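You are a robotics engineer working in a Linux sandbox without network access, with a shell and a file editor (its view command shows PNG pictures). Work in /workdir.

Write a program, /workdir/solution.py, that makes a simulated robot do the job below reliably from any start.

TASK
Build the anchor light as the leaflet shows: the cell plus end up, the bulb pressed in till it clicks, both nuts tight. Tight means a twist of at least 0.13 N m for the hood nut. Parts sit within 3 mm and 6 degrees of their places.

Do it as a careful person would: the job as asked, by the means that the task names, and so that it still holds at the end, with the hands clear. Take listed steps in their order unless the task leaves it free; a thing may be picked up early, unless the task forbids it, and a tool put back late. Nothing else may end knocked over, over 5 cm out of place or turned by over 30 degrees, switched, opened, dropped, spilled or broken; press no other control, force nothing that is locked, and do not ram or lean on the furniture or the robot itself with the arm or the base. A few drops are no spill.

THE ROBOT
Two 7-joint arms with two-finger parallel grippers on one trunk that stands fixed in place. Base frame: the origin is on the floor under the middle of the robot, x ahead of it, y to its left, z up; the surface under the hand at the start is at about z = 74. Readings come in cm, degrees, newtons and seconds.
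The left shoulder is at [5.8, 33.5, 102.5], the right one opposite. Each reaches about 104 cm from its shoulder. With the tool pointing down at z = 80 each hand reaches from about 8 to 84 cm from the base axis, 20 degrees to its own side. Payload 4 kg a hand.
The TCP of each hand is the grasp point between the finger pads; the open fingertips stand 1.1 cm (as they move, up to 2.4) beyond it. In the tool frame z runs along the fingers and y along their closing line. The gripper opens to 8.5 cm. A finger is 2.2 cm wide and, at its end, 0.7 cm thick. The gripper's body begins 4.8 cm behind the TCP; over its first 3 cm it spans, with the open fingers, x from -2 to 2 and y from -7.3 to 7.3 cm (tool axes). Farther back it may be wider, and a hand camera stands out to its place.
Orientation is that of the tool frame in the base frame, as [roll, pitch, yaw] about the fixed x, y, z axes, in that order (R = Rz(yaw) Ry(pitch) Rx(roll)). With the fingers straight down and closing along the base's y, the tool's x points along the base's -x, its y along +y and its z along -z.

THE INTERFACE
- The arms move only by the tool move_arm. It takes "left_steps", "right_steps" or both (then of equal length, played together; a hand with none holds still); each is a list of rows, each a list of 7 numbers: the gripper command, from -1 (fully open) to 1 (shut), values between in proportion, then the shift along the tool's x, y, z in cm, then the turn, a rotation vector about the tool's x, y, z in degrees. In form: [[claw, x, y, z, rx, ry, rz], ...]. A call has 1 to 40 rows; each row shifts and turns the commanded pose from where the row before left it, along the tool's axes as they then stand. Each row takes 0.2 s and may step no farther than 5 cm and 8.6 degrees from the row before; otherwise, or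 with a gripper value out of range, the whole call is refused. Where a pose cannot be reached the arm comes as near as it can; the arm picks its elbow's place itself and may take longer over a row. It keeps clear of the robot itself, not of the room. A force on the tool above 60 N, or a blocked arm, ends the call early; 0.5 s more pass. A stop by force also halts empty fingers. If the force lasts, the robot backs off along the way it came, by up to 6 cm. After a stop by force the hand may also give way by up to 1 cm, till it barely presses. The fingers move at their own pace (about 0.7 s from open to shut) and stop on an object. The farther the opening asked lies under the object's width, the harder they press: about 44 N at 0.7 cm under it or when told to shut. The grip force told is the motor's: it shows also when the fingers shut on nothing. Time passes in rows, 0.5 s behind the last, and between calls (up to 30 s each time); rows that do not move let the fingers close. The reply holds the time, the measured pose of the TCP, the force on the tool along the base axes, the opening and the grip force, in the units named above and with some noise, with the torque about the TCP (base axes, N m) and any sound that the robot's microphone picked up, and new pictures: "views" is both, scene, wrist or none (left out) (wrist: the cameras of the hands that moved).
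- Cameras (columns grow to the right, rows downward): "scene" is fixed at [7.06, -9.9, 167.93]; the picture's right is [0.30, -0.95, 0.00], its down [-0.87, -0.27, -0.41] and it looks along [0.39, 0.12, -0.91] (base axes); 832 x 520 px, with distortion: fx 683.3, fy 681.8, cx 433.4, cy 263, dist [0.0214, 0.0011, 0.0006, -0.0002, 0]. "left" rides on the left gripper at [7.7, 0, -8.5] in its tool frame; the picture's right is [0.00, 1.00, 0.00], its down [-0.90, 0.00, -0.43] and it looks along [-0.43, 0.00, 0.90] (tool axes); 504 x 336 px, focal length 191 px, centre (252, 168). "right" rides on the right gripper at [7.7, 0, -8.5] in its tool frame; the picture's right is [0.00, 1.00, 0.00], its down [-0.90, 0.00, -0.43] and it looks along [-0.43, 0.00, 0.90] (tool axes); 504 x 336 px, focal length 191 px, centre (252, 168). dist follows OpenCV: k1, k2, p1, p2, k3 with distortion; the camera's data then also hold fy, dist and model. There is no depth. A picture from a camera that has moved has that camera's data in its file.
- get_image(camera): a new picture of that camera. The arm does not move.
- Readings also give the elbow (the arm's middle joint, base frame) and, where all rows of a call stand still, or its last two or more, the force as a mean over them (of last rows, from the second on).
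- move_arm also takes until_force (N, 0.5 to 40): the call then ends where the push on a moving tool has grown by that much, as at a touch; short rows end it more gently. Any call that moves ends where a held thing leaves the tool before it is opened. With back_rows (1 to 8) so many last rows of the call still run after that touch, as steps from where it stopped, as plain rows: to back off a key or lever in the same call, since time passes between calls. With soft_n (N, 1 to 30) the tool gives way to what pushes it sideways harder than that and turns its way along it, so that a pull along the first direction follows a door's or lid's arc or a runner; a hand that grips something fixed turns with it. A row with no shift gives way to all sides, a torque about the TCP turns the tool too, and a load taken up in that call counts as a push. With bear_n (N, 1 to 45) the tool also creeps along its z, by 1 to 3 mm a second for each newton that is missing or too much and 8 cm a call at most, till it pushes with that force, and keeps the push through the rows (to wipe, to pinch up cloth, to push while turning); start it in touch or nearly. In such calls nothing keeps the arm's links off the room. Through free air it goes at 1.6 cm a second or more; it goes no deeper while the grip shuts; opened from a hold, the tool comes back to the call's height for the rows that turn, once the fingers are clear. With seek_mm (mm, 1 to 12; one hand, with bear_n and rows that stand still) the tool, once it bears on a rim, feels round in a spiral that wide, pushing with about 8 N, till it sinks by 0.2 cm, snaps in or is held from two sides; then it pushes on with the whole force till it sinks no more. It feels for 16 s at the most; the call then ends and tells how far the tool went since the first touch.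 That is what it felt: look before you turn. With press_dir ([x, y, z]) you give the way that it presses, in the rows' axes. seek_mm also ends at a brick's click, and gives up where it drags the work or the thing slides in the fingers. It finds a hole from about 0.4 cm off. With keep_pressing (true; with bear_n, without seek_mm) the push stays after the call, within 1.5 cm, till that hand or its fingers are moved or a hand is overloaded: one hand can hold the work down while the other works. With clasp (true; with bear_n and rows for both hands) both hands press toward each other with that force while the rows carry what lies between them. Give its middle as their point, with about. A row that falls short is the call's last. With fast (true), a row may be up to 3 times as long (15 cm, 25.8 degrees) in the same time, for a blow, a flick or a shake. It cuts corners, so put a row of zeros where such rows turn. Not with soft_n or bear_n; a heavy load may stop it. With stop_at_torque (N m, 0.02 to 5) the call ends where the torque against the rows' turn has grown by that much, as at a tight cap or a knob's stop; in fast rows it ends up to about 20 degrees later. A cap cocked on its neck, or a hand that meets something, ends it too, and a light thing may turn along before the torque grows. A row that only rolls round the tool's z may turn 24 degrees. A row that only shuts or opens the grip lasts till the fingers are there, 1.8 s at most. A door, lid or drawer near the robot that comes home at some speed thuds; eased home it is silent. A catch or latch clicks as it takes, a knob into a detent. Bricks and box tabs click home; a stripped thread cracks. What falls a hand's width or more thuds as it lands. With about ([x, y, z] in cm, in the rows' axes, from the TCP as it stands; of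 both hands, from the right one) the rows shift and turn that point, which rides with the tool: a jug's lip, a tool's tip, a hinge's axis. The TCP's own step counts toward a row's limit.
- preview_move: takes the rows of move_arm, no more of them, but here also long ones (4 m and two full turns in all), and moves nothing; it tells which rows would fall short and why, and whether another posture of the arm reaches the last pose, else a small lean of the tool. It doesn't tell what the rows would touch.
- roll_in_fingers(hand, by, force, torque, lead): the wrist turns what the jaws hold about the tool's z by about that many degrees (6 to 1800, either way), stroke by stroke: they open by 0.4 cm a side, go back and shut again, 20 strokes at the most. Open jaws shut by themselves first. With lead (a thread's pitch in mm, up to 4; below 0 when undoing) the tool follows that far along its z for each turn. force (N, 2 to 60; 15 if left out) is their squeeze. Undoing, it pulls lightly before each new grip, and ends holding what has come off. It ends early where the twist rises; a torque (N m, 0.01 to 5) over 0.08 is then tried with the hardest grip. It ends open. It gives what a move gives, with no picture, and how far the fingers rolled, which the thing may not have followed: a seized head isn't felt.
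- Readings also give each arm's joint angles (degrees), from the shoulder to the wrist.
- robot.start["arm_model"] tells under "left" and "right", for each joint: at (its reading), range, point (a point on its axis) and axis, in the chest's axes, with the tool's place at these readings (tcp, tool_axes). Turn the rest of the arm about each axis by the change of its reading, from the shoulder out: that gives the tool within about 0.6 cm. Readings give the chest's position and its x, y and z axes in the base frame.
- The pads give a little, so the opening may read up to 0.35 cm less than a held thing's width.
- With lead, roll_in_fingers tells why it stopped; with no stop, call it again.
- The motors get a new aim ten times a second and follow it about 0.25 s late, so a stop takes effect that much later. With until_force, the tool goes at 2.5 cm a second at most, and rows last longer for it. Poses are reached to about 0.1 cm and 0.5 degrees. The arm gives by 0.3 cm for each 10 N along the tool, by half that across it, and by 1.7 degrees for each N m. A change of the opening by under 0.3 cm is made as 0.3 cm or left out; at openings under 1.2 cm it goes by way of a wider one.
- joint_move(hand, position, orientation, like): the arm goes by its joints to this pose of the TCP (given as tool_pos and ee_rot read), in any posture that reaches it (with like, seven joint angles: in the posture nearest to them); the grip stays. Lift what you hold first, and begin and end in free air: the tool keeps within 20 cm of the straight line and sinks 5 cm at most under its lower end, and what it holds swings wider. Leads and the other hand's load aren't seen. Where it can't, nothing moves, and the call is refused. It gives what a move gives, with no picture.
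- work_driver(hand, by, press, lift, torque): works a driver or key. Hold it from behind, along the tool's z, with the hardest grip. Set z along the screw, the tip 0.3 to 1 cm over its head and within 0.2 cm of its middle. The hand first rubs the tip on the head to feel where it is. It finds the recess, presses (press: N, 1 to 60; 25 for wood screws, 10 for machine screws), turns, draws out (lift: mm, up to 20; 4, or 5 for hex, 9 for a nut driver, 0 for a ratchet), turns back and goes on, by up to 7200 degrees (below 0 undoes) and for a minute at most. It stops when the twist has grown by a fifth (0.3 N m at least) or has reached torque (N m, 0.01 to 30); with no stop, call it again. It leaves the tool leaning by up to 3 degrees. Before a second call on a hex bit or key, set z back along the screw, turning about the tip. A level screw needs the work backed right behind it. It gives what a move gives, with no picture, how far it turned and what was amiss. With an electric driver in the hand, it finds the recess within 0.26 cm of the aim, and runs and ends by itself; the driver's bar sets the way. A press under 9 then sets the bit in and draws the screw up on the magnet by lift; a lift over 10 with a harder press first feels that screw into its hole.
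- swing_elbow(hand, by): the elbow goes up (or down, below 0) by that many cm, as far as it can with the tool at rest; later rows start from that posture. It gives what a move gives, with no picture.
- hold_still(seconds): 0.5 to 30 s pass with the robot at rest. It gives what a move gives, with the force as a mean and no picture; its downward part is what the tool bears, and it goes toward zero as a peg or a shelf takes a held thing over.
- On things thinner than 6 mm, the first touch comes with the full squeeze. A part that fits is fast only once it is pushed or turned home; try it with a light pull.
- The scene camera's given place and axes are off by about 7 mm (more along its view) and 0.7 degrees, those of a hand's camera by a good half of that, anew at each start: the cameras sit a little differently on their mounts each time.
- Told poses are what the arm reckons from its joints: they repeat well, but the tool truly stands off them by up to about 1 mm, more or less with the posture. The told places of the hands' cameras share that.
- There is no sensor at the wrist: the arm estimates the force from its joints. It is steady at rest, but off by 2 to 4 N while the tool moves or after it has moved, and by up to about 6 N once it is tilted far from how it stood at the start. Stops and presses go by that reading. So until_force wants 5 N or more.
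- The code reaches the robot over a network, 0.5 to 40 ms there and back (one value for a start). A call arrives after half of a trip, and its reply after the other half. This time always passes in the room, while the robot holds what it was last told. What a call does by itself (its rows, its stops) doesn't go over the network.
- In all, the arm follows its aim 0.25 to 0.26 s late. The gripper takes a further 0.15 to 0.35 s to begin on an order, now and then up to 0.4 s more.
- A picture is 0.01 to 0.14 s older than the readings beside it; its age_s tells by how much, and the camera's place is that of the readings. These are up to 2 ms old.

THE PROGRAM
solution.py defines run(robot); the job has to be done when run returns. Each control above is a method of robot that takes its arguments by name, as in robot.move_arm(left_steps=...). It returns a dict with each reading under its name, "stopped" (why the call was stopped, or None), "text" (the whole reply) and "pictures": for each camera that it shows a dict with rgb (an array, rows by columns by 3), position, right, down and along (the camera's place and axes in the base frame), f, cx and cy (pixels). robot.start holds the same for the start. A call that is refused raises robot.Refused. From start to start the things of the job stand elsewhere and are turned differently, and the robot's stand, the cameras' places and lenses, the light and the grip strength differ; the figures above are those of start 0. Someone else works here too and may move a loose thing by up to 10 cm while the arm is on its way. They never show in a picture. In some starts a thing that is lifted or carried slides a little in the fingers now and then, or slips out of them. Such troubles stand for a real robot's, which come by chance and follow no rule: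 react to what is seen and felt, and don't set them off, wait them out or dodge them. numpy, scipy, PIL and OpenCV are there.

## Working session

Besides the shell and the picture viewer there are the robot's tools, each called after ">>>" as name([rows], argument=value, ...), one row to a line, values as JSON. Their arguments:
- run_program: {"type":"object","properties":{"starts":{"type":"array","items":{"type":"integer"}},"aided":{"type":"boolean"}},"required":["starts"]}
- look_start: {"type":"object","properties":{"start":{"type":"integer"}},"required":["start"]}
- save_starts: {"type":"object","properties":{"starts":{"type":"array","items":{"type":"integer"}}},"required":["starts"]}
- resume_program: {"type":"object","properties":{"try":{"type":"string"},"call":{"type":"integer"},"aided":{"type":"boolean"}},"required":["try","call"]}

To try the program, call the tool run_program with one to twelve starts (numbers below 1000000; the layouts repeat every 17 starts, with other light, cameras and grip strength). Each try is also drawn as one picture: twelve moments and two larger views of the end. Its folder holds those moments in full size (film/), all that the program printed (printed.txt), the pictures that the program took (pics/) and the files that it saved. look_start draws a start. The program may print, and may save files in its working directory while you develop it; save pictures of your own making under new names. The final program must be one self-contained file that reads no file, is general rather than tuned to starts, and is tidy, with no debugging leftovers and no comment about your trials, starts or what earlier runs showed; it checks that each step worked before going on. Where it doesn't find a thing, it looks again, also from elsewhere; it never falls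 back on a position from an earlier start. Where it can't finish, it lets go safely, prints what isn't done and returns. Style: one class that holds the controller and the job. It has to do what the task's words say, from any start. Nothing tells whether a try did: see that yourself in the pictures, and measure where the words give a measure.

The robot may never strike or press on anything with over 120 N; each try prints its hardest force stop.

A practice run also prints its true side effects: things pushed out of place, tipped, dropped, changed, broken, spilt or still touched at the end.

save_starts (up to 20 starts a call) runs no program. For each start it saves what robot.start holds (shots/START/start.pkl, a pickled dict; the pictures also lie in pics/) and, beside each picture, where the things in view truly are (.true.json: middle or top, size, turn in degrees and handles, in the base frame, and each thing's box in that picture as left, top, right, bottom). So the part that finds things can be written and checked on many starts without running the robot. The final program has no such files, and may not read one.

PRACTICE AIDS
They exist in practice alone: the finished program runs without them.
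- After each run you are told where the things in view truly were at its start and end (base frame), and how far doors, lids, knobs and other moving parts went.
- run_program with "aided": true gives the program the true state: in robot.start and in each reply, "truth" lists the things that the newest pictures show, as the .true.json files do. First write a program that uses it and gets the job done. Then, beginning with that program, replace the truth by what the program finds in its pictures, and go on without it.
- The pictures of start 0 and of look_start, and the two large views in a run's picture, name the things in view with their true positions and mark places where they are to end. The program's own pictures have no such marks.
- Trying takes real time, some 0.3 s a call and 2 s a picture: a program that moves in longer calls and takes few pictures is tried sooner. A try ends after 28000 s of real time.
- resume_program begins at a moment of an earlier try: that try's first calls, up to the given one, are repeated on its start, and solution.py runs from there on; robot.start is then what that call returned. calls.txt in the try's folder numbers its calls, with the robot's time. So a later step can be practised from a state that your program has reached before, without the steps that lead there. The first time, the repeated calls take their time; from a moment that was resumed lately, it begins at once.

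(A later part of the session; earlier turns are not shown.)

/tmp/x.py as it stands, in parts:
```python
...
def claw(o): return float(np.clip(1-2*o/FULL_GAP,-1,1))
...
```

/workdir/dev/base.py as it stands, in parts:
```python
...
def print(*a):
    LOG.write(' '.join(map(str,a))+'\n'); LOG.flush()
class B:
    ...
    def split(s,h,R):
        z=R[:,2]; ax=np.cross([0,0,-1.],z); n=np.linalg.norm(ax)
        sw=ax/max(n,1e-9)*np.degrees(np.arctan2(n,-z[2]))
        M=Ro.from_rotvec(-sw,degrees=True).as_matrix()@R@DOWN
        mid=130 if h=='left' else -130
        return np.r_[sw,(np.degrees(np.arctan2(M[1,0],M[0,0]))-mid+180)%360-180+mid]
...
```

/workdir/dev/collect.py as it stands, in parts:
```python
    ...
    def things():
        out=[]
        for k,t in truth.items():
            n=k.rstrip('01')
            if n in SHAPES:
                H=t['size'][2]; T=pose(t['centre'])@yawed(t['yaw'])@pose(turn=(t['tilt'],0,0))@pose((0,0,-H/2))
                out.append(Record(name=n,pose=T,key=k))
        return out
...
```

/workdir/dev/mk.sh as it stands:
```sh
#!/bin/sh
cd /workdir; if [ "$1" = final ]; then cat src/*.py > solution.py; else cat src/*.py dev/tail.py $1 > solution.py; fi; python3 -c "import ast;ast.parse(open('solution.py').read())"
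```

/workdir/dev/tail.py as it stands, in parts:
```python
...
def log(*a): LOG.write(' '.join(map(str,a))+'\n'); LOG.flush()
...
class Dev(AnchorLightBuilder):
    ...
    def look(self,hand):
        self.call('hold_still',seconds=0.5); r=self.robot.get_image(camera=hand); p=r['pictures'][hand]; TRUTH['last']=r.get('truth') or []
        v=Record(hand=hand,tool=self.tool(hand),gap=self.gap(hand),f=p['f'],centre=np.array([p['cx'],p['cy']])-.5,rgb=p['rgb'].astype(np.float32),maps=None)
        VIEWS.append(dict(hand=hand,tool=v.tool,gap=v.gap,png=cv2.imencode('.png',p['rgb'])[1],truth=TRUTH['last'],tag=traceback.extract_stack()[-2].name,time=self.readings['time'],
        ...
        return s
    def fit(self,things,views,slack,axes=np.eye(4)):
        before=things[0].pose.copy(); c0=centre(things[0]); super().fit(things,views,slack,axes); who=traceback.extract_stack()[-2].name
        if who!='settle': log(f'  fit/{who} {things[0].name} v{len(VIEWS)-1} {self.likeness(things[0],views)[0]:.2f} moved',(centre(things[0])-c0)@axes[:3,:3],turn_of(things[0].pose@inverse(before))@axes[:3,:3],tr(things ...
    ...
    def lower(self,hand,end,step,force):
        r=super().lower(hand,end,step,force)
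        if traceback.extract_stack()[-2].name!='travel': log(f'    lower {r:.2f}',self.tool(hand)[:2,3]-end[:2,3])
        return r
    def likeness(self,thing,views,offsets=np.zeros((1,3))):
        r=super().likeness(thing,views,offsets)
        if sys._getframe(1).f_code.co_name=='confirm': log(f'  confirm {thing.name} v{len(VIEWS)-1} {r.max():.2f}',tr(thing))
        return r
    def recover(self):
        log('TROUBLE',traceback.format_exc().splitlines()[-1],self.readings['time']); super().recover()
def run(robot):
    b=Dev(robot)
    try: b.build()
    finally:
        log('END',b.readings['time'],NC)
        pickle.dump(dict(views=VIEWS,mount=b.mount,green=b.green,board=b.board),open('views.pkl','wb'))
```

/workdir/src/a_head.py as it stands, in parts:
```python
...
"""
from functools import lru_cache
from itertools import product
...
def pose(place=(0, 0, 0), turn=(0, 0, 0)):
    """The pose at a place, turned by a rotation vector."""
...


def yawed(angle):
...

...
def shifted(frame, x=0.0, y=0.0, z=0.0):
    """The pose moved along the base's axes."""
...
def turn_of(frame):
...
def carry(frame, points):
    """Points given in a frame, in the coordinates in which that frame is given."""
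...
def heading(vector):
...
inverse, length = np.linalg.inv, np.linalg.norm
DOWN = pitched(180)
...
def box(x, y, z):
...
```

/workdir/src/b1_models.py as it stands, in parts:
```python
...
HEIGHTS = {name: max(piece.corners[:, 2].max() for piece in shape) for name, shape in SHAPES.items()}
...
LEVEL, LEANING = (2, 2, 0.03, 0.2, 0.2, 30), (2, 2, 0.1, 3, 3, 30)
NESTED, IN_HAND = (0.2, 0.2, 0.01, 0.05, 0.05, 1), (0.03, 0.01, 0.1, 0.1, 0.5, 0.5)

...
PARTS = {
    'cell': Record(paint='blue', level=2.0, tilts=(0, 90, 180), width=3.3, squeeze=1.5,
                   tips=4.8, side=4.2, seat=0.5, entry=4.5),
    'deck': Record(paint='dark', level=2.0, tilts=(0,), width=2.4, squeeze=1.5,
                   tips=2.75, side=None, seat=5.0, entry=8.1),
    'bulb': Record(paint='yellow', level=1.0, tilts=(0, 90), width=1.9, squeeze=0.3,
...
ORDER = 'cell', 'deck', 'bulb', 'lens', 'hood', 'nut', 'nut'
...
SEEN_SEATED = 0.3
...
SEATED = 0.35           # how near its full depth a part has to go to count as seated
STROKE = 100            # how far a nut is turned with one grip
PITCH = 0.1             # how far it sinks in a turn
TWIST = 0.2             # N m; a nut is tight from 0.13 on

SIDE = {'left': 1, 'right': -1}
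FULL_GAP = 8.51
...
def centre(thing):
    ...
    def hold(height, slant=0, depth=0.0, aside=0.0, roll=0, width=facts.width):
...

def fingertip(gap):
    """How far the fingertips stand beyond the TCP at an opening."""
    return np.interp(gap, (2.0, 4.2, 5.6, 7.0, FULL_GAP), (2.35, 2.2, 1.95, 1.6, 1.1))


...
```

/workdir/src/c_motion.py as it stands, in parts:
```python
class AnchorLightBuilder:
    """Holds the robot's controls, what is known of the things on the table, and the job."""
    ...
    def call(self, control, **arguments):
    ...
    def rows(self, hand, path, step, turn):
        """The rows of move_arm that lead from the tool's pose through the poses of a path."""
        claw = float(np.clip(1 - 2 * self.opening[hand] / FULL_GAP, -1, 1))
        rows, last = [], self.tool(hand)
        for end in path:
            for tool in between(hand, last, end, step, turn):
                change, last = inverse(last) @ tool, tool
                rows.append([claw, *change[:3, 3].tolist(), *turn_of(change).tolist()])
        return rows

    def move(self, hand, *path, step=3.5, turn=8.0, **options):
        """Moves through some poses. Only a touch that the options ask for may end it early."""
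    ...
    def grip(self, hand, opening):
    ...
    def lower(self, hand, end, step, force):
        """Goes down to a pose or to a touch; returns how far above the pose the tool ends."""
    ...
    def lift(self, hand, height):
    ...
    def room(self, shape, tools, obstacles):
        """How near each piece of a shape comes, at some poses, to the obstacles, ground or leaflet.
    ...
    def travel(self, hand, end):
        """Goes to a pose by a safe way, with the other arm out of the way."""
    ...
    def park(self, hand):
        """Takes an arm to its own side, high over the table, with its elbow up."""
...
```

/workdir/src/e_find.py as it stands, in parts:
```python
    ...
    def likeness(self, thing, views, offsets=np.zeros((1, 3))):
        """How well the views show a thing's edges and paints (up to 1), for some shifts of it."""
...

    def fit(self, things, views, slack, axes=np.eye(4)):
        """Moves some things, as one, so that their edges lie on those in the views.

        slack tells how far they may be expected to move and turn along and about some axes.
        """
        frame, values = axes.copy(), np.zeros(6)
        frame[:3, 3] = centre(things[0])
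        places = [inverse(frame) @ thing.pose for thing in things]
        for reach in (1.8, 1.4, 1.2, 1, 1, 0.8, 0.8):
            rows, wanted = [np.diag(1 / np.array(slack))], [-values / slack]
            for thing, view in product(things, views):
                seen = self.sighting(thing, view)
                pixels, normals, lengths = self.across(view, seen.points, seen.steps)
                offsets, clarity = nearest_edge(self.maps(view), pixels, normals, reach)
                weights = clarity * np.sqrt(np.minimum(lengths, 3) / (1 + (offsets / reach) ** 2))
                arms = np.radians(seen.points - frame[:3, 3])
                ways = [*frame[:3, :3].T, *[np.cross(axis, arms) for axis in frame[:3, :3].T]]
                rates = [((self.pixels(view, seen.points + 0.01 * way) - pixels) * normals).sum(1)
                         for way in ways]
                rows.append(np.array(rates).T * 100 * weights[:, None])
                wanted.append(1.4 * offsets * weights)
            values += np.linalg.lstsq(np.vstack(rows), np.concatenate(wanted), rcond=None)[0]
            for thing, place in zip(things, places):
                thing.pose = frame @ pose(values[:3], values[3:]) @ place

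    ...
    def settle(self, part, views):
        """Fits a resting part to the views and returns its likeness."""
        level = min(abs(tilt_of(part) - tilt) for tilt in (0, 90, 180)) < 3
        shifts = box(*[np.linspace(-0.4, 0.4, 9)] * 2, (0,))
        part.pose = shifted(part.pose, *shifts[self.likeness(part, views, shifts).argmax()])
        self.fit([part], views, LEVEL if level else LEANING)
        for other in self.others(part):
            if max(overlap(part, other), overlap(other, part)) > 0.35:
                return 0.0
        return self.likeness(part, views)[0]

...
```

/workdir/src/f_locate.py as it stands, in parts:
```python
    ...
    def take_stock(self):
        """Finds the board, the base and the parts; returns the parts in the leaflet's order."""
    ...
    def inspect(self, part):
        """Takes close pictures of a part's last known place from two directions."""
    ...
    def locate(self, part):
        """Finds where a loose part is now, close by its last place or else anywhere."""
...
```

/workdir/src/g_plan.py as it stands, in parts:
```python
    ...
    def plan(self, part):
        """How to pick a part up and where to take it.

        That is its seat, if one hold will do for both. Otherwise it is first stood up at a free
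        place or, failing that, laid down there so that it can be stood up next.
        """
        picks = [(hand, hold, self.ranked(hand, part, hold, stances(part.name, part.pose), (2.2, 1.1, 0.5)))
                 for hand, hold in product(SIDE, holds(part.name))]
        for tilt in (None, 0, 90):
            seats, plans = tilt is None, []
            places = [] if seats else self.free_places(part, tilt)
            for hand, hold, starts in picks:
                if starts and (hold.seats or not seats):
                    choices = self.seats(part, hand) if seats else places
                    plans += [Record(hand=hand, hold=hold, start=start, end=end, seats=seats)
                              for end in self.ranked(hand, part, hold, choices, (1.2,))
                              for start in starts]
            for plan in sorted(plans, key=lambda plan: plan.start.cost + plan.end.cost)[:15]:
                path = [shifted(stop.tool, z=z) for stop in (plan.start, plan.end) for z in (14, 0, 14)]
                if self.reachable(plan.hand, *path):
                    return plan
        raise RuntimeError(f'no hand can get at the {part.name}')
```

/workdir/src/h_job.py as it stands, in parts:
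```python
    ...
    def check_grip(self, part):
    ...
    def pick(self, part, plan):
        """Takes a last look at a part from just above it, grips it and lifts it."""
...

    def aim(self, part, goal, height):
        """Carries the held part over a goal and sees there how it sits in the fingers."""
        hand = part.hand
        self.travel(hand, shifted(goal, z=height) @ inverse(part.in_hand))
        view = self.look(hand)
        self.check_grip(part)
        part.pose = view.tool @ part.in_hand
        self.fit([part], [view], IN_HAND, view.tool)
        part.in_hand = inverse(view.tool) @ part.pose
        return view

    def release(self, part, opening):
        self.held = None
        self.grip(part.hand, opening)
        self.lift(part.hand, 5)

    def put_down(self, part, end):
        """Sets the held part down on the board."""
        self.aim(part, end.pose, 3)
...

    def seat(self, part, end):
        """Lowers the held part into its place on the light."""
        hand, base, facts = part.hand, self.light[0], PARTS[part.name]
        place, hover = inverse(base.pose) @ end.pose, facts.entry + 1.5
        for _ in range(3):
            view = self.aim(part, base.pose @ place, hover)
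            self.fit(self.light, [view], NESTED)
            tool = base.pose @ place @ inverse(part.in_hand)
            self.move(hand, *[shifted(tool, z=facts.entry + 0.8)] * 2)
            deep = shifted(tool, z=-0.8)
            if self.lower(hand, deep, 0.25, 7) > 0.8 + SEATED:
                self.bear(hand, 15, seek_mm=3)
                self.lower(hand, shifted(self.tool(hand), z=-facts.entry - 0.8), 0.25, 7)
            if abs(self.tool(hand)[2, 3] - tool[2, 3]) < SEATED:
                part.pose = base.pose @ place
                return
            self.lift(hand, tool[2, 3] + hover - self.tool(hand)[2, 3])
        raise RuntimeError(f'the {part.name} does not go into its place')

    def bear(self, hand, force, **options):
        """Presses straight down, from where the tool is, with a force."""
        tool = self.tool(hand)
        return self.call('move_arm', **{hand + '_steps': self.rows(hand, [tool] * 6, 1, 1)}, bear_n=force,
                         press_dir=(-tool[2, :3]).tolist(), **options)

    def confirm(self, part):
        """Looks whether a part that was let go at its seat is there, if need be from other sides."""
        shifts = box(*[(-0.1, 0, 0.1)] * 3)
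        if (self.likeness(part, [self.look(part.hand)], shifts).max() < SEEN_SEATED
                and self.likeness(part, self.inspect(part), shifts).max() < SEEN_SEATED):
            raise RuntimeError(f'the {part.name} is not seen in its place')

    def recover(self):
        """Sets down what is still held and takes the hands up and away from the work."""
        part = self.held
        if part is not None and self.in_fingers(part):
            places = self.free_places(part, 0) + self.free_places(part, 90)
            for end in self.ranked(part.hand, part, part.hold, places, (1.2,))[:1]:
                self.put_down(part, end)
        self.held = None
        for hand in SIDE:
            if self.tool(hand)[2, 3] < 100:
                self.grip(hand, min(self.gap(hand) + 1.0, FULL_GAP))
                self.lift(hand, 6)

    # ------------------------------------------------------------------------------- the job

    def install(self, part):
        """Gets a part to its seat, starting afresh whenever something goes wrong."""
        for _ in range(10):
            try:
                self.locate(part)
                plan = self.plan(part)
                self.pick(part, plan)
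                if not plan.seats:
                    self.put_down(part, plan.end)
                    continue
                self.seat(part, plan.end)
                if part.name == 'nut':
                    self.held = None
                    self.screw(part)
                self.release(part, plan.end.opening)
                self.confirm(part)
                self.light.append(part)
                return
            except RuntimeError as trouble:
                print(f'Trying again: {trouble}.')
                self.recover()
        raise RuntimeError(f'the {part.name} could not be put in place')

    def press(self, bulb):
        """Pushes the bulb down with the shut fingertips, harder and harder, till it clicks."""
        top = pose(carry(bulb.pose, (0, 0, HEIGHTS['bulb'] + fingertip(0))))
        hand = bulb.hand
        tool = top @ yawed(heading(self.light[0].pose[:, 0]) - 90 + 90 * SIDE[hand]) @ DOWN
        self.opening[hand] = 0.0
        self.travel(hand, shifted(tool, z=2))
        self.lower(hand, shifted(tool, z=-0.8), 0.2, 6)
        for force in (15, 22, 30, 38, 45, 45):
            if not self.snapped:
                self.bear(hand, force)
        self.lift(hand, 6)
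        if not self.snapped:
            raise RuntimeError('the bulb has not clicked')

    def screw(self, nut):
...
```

```bash
cd /workdir && python3 - <<'E'
import re
def sub(f,a,b):
    s=open('src/'+f).read(); assert s.count(a)==1,(f,a,s.count(a)); open('src/'+f,'w').write(s.replace(a,b))
sub('b1_models.py',"NESTED, IN_HAND = (0.2, 0.2, 0.01, 0.05, 0.05, 1), (0.03, 0.01, 0.1, 0.1, 0.5, 0.5)",
 "NESTED, IN_HAND = (0.2, 0.2, 0.01, 0.05, 0.05, 0.15), (0.03, 0.01, 0.1, 0.1, 1.0, 0.5)")
sub('b1_models.py',"""STROKE = 100            # how far a nut is turned with one grip
PITCH = 0.1             # how far it sinks in a turn
TWIST = 0.2             # N m; a nut is tight from 0.13 on
""","""STROKE = 90             # how far a nut is turned with one grip
FLAT = 45               # from one of its flats to the next
PITCH = 0.1             # how far it sinks in a turn
AJAR = 2.75             # the opening at which the fingers pass round it and miss the hood's knob
TWIST = 0.27            # N m; a nut is tight from 0.13 on, and the reading is noisy
""")
sub('b1_models.py',"def fingertip(gap):",'''def claw(opening):
    """The gripper's command for an opening."""
    return float(np.clip(1 - 2 * opening / FULL_GAP, -1, 1))


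def row(opening, change=np.eye(4)):
    """A row of move_arm that makes a change of pose."""
    return [claw(opening), *change[:3, 3].tolist(), *turn_of(change).tolist()]


def fingertip(gap):''')
sub('c_motion.py',"""        claw = float(np.clip(1 - 2 * self.opening[hand] / FULL_GAP, -1, 1))
        rows, last""","""        rows, last""")
sub('c_motion.py',"""                change, last = inverse(last) @ tool, tool
                rows.append([claw, *change[:3, 3].tolist(), *turn_of(change).tolist()])
""","""                rows.append(row(self.opening[hand], inverse(last) @ tool))
                last = tool
""")
sub('e_find.py','''    def fit(self, things, views, slack, axes=np.eye(4)):
        """Moves some things, as one, so that their edges lie on those in the views.

        slack tells how far they may be expected to move and turn along and about some axes.
        """
        frame, values = axes.copy(), np.zeros(6)
        frame[:3, 3] = centre(things[0])
''','''    def fit(self, things, views, slack, frame):
        """Moves some things, as one, so that their edges lie on those in the views.

        slack tells how far they may be expected to move and turn along and about a frame's axes.
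        """
        values = np.zeros(6)
''')
sub('e_find.py',"self.fit([part], views, LEVEL if level else LEANING)","self.fit([part], views, LEVEL if level else LEANING, pose(centre(part)))")
sub('g_plan.py',"choices, (1.2,))","choices, (1.2, 0.7))")
s=open('src/h_job.py').read()
i=s.index("    def aim(self"); j=s.index("    def release(self")
s=s[:i]+'''    def aim(self, part, goal, height):
        """Carries the held part over a goal and sees there how it sits in the fingers."""
        self.travel(part.hand, shifted(goal, z=height) @ inverse(part.in_hand))
        return self.watch(part)

    def watch(self, part):
        """Sees how the held part sits in the fingers, in which it may have slid."""
        view = self.look(part.hand)
        self.check_grip(part)
        part.pose = view.tool @ part.in_hand
        slides = box((0,), (0,), np.linspace(-1.2, 1.2, 25))
        best = (self.likeness(part, [view], slides) - 0.06 * abs(slides[:, 2])).argmax()
        part.pose = shifted(part.pose, *slides[best])
        self.fit([part], [view], IN_HAND, view.tool @ pose((0, 0, fingertip(view.gap) - 0.7)))
        part.in_hand = inverse(view.tool) @ part.pose
        return view

'''+s[j:]
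i=s.index("    def seat(self"); j=s.index("    def bear(self")
s=s[:i]+'''    def seat(self, part, end):
        """Lowers the held part into its place on the light; feels for the way in if it catches."""
        hand, base, facts = part.hand, self.light[0], PARTS[part.name]
        place, hover = inverse(base.pose) @ end.pose, facts.entry + 1.5
        for attempt in range(3):
            view = self.aim(part, base.pose @ place, hover)
            self.fit(self.light, [view], NESTED, pose(centre(base)))
            goal = base.pose @ place
            tool = goal @ inverse(part.in_hand)
            self.move(hand, *[shifted(tool, z=facts.entry + 0.8)] * 2)
            deep = shifted(tool, z=-0.8)
            if all(self.lower(hand, deep, 0.25, force) > 0.8 + SEATED for force in (7, 9)):
                self.bear(hand, 12, seek_mm=3)
                self.lower(hand, shifted(self.tool(hand), z=-facts.entry - 0.8), 0.25, 7)
                self.watch(part)
            self.check_grip(part)
            if abs((self.tool(hand) @ part.in_hand)[2, 3] - goal[2, 3]) < SEATED:
                part.pose = goal
                return
            self.lift(hand, tool[2, 3] + hover - self.tool(hand)[2, 3])
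        raise RuntimeError(f'the {part.name} does not go into its place')

'''+s[j:]
s=s.replace("for attempt in range(3):","for _ in range(3):")
i=s.index("    def confirm(self"); j=s.index("    def recover(self")
s=s[:i]+'''    def confirm(self, part):
        """Looks whether a part that was let go at its seat is there, if need be from other sides."""
        def seen(views):
            shifts = box(*[(-0.1, 0, 0.1)] * 3)
            seated, raised = (self.likeness(part, views, shifts + (0, 0, z)).max() for z in (0, 1.2))
            return seated > max(SEEN_SEATED, raised - 0.05)

        if not seen([self.look(part.hand)]) and not seen(self.inspect(part)):
            raise RuntimeError(f'the {part.name} is not seen in its place')

'''+s[j:]
s=s.replace("part.hold, places, (1.2,))[:1]","part.hold, places, (1.2, 0.7))[:1]")
i=s.index("    # ------------------------------------------------------------------------------- the job")
s=s[:i]+'''    # ------------------------------------------------------------------------------- the job

    def install(self, part):
        """Gets a part to its seat, starting afresh whenever something goes wrong."""
        troubles = []
        for _ in range(12):
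            try:
                self.locate(part)
                plan = self.plan(part)
                self.pick(part, plan)
                if not plan.seats:
                    self.put_down(part, plan.end)
                    continue
                self.seat(part, plan.end)
                if part.name == 'nut':
                    self.start_thread(part)
                self.release(part, plan.end.opening)
                self.confirm(part)
                self.light.append(part)
                return
            except RuntimeError as trouble:
                print(f'Trouble: {trouble}.')
                self.recover()
                troubles.append(str(trouble))
                if troubles.count(str(trouble)) > 3:
                    break
        raise RuntimeError(f'the {part.name} could not be put in place')

    def press(self, bulb):
        """Pushes the bulb down with the shut fingertips, harder and harder, till it clicks."""
        hand = bulb.hand
        tool = (pose(carry(bulb.pose, (0, 0, HEIGHTS['bulb'] + fingertip(0))))
                @ yawed(heading(self.light[0].pose[:, 0]) - 90 + 90 * SIDE[hand]) @ DOWN)
        self.opening[hand] = 0.0
        self.travel(hand, shifted(tool, z=2))
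        self.lower(hand, shifted(tool, z=-0.8), 0.2, 6)
        touch = self.tool(hand)
        for force in (15, 22, 30, 38, 45, 45):
            if not self.snapped:
                self.bear(hand, force)
        if not self.snapped:
            self.move(hand, touch)
            self.move(hand, shifted(touch, z=-1.6), step=0.1)
        self.lift(hand, 6)
        if not self.snapped:
            raise RuntimeError('the bulb has not clicked')

    def spin(self, nut, strokes):
        """Runs a nut down its rod, or up it if strokes is below zero; tells whether it came to bear.

        The fingers keep to the stroke across the line of the rods, where the knob leaves them room.
        """
        hand, shut = nut.hand, nut.hold.width - PARTS['nut'].squeeze
        there, back = (shut, AJAR) if strokes > 0 else (AJAR, shut)
        for _ in range(0, abs(strokes), 3):
            rows, last = [], self.tool(hand)
            for _ in range(3):
                nut.pose = shifted(nut.pose, z=-np.sign(strokes) * PITCH * STROKE / 360)
                start = nut.pose @ nut.hold.tool
                rows += [row(there), *[row(there, yawed(STROKE / 4))] * 4, row(there),
                         row(back), *[row(back, yawed(-STROKE / 4))] * 4, row(back, inverse(last) @ start)]
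                last = start
            guard = {'stop_at_torque': TWIST + 0.1} if strokes > 0 else {}
            if self.call('move_arm', **{hand + '_steps': rows + [row(shut)]}, **guard)['stopped']:
                return True
            self.check_grip(nut)
        return False

    def regrip(self, nut, phase=0.0):
        """Takes a new grip on a nut, some degrees into the stroke."""
        self.grip(nut.hand, AJAR)
        self.move(nut.hand, *[nut.pose @ nut.hold.tool @ yawed(phase)] * 2)
        self.grip(nut.hand, nut.hold.width - PARTS['nut'].squeeze)
        self.check_grip(nut)

    def start_thread(self, nut):
        """Screws a nut down to just over the hood, which one tight nut alone would tip.

        A nut that jams on the way is taken off again.
        """
        for strokes in range(3, 19, 3):
            if self.spin(nut, 3):
                self.regrip(nut)
                if self.spin(nut, 3):
                    self.regrip(nut)
                    self.spin(nut, -strokes - 6)
                    self.lift(nut.hand, 4)
                    raise RuntimeError('the nut jams on its thread')

    def twist(self, nut):
        """Turns a nut till it stands the full twist twice running; returns how far that was."""
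        hand, phase, total, stands = nut.hand, 0.0, 0.0, 0
        for _ in range(14):
            self.regrip(nut, phase)
            start = self.tool(hand)
            stopped = self.move(hand, start @ yawed(STROKE - phase), stop_at_torque=TWIST)['stopped']
            turned = turn_of(inverse(start) @ self.tool(hand))[2]
            phase, total = (phase + turned) % FLAT, total + turned
            stands = stands + 1 if stopped and turned < 9 else 0
            if stands == 2:
                return total
        raise RuntimeError('a nut does not get tight')

    def tighten(self, nuts):
        """Tightens the nuts by turns, till the work on one has left the other tight."""
        for count, nut in enumerate(nuts[::-1] * 3):
            self.opening[nut.hand] = AJAR
            self.travel(nut.hand, nut.pose @ nut.hold.tool)
            if count < 2:
                self.spin(nut, 9)
            turned = self.twist(nut)
            self.release(nut, AJAR)
            if count >= 2 and turned < FLAT:
                return
        raise RuntimeError('the nuts do not stay tight')

    def build(self):
        """Does the job; where it cannot go on it lets go safely and tells what is left."""
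        left = [f'putting in the {name}' for name in ORDER] + ['tightening the nuts']
        try:
            for hand in sorted(SIDE, key=lambda hand: -SIDE[hand] * self.tool(hand)[1, 3]):
                self.park(hand)
            parts = self.take_stock()
            for part in parts:
                self.snapped = False
                self.install(part)
                if part.name == 'bulb':
                    self.press(part)
                left.pop(0)
            self.tighten(parts[-2:])
            print('The anchor light is built.')
        except (RuntimeError, LookupError, self.robot.Refused) as trouble:
            print(f'Stopping: {trouble}. Not done: {", ".join(left)}.')
        for step in (self.recover, partial(self.park, 'left'), partial(self.park, 'right')):
            try:
                step()
            except (RuntimeError, self.robot.Refused) as trouble:
                print(f'Trouble in clearing the hands: {trouble}.')


def run(robot):
    AnchorLightBuilder(robot).build()
'''
open('src/h_job.py','w').write(s)
sub('a_head.py',"from functools import lru_cache","from functools import lru_cache, partial")
t=open('dev/tail.py').read()
t=t.replace("def fit(self,things,views,slack,axes=np.eye(4)):","def fit(self,things,views,slack,axes):")
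t=t.replace("""if sys._getframe(1).f_code.co_name=='confirm': log""","""if sys._getframe(2).f_code.co_name=='seen': log""")
t=t.replace("""        log('TROUBLE',traceback.format_exc().splitlines()[-1],self.readings['time']); super().recover()""","""        log('TROUBLE',traceback.format_exc().splitlines()[-1],self.readings['time']); super().recover()
    def twist(self,nut):
        r=super().twist(nut); log('  TWIST',round(r),self.readings['time']); return r
    def release(self,part,opening):
        super().release(part,opening)
        if sys._getframe(1).f_code.co_name=='tighten':
            self.look(part.hand); log('  state',' ; '.join(f"{t['name'][-4:]} {t['centre']} y{t['yaw']:.0f} t{t['tilt']}" for t in TRUTH['last'] if t['name'].split()[-1] in('nut','hood','base')))""")
t=t.replace("if traceback.extract_stack()[-2].name!='travel': log(f'    lower","if sys._getframe(1).f_code.co_name!='travel': log(f'    lower")
open('dev/tail.py','w').write(t)
E
dev/mk.sh; sed -n '/def recover/,/the job/p' src/h_job.py
```

```text
    def recover(self):
        """Sets down what is still held and takes the hands up and away from the work."""
        part = self.held
        if part is not None and self.in_fingers(part):
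            places = self.free_places(part, 0) + self.free_places(part, 90)
            for end in self.ranked(part.hand, part, part.hold, places, (1.2, 0.7))[:1]:
                self.put_down(part, end)
        self.held = None
        for hand in SIDE:
            if self.tool(hand)[2, 3] < 100:
                self.grip(hand, min(self.gap(hand) + 1.0, FULL_GAP))
                self.lift(hand, 6)

    # ------------------------------------------------------------------------------- the job
```

```bash
cd /workdir && python3 - <<'E'
def sub(f,a,b):
    s=open('src/'+f).read(); assert s.count(a)==1,(f,a,s.count(a)); open('src/'+f,'w').write(s.replace(a,b))
sub('h_job.py',"""        for strokes in range(3, 19, 3):
""","""        self.held = None
        for strokes in range(3, 19, 3):
""")
sub('h_job.py',"""                    self.lift(nut.hand, 4)
""","""                    self.held = nut
                    self.lift(nut.hand, 4)
""")
E
dev/mk.sh; python3 -m pyflakes solution.py 2>/dev/null | head
```

```text
(no output)
```

>>> run_program(starts=[34,35], aided=true)

```text
start 34: the program ran to its end; ended at 733 s after 344 calls; force stops 0; side effects: none; picture: runs/020_start34/film.png
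truly, at the start (base frame, cm): blue cell middle [34.6, 10.0, 77.9], turned 121.0 degrees; lamp deck middle [57.6, 7.5, 76.9], turned -1.0 degrees; ribbed lens middle [55.2, -22.7, 78.0], turned 166.0 degrees; lamp hood middle [57.1, -4.0, 76.7], turned 96.0 degrees; yellow bulb middle [36.9, 21.8, 74.9], turned 138.0 degrees; hood nut middle [35.2, -19.8, 75.9], turned -117.0 degrees; hood nut middle [60.2, -15.8, 75.9], turned 149.0 degrees; anchor light base middle [46.5, -5.0, 82.4], turned -90.0 degrees; anchor light kit board middle [46.5, -5.0, 74.8], turned -90.0 degrees; anchor light leaflet middle [76.0, -5.0, 87.3], turned -90.0 degrees
truly, at the end (base frame, cm): lamp deck middle [46.4, -5.0, 81.9], turned -91.0 degrees; ribbed lens middle [46.5, -5.0, 85.2], turned -170.0 degrees; lamp hood middle [46.5, -5.0, 89.6], turned 89.0 degrees; hood nut middle [46.5, -0.9, 89.7], turned -68.0 degrees; hood nut middle [46.4, -9.1, 89.7], turned 67.0 degrees
Trouble: the deck has been moved.
The anchor light is built.

start 35: the program ran to its end; ended at 555 s after 355 calls; force stops 0; side effects: none; picture: runs/020_start35/film.png
truly, at the start (base frame, cm): blue cell middle [37.3, -1.0, 77.9], turned -167.0 degrees; lamp deck middle [48.0, 13.0, 76.9], turned -158.0 degrees; ribbed lens middle [38.2, -17.6, 78.0], turned -53.0 degrees; lamp hood middle [43.3, -29.2, 75.8], turned -21.0 degrees; yellow bulb middle [47.9, 21.1, 75.8], turned -46.0 degrees; hood nut middle [65.5, -4.8, 75.9], turned 56.0 degrees; hood nut middle [61.6, 6.2, 75.9], turned 60.0 degrees; anchor light base middle [51.5, 0.0, 82.4], turned -90.0 degrees; anchor light kit board middle [51.5, 0.0, 74.8], turned -90.0 degrees; anchor light leaflet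 middle [79.5, 0.9, 87.3], turned -94.0 degrees
truly, at the end (base frame, cm): blue cell middle [51.5, 0.1, 78.4], turned -141.0 degrees; lamp deck middle [56.1, -14.9, 76.9], turned 81.0 degrees; ribbed lens middle [38.2, -17.6, 78.0], turned -53.0 degrees; lamp hood middle [43.3, -29.2, 75.8], turned -21.0 degrees; yellow bulb middle [56.1, -14.9, 79.5], turned 165.0 degrees; hood nut middle [65.5, -4.8, 75.9], turned 56.0 degrees; hood nut middle [61.6, 6.2, 75.9], turned 60.0 degrees
Trouble: the bulb does not go into its place.
Stopping: the bulb is not to be found. Not done: putting in the bulb, putting in the lens, putting in the hood, putting in the nut, putting in the nut, tightening the nuts.
```

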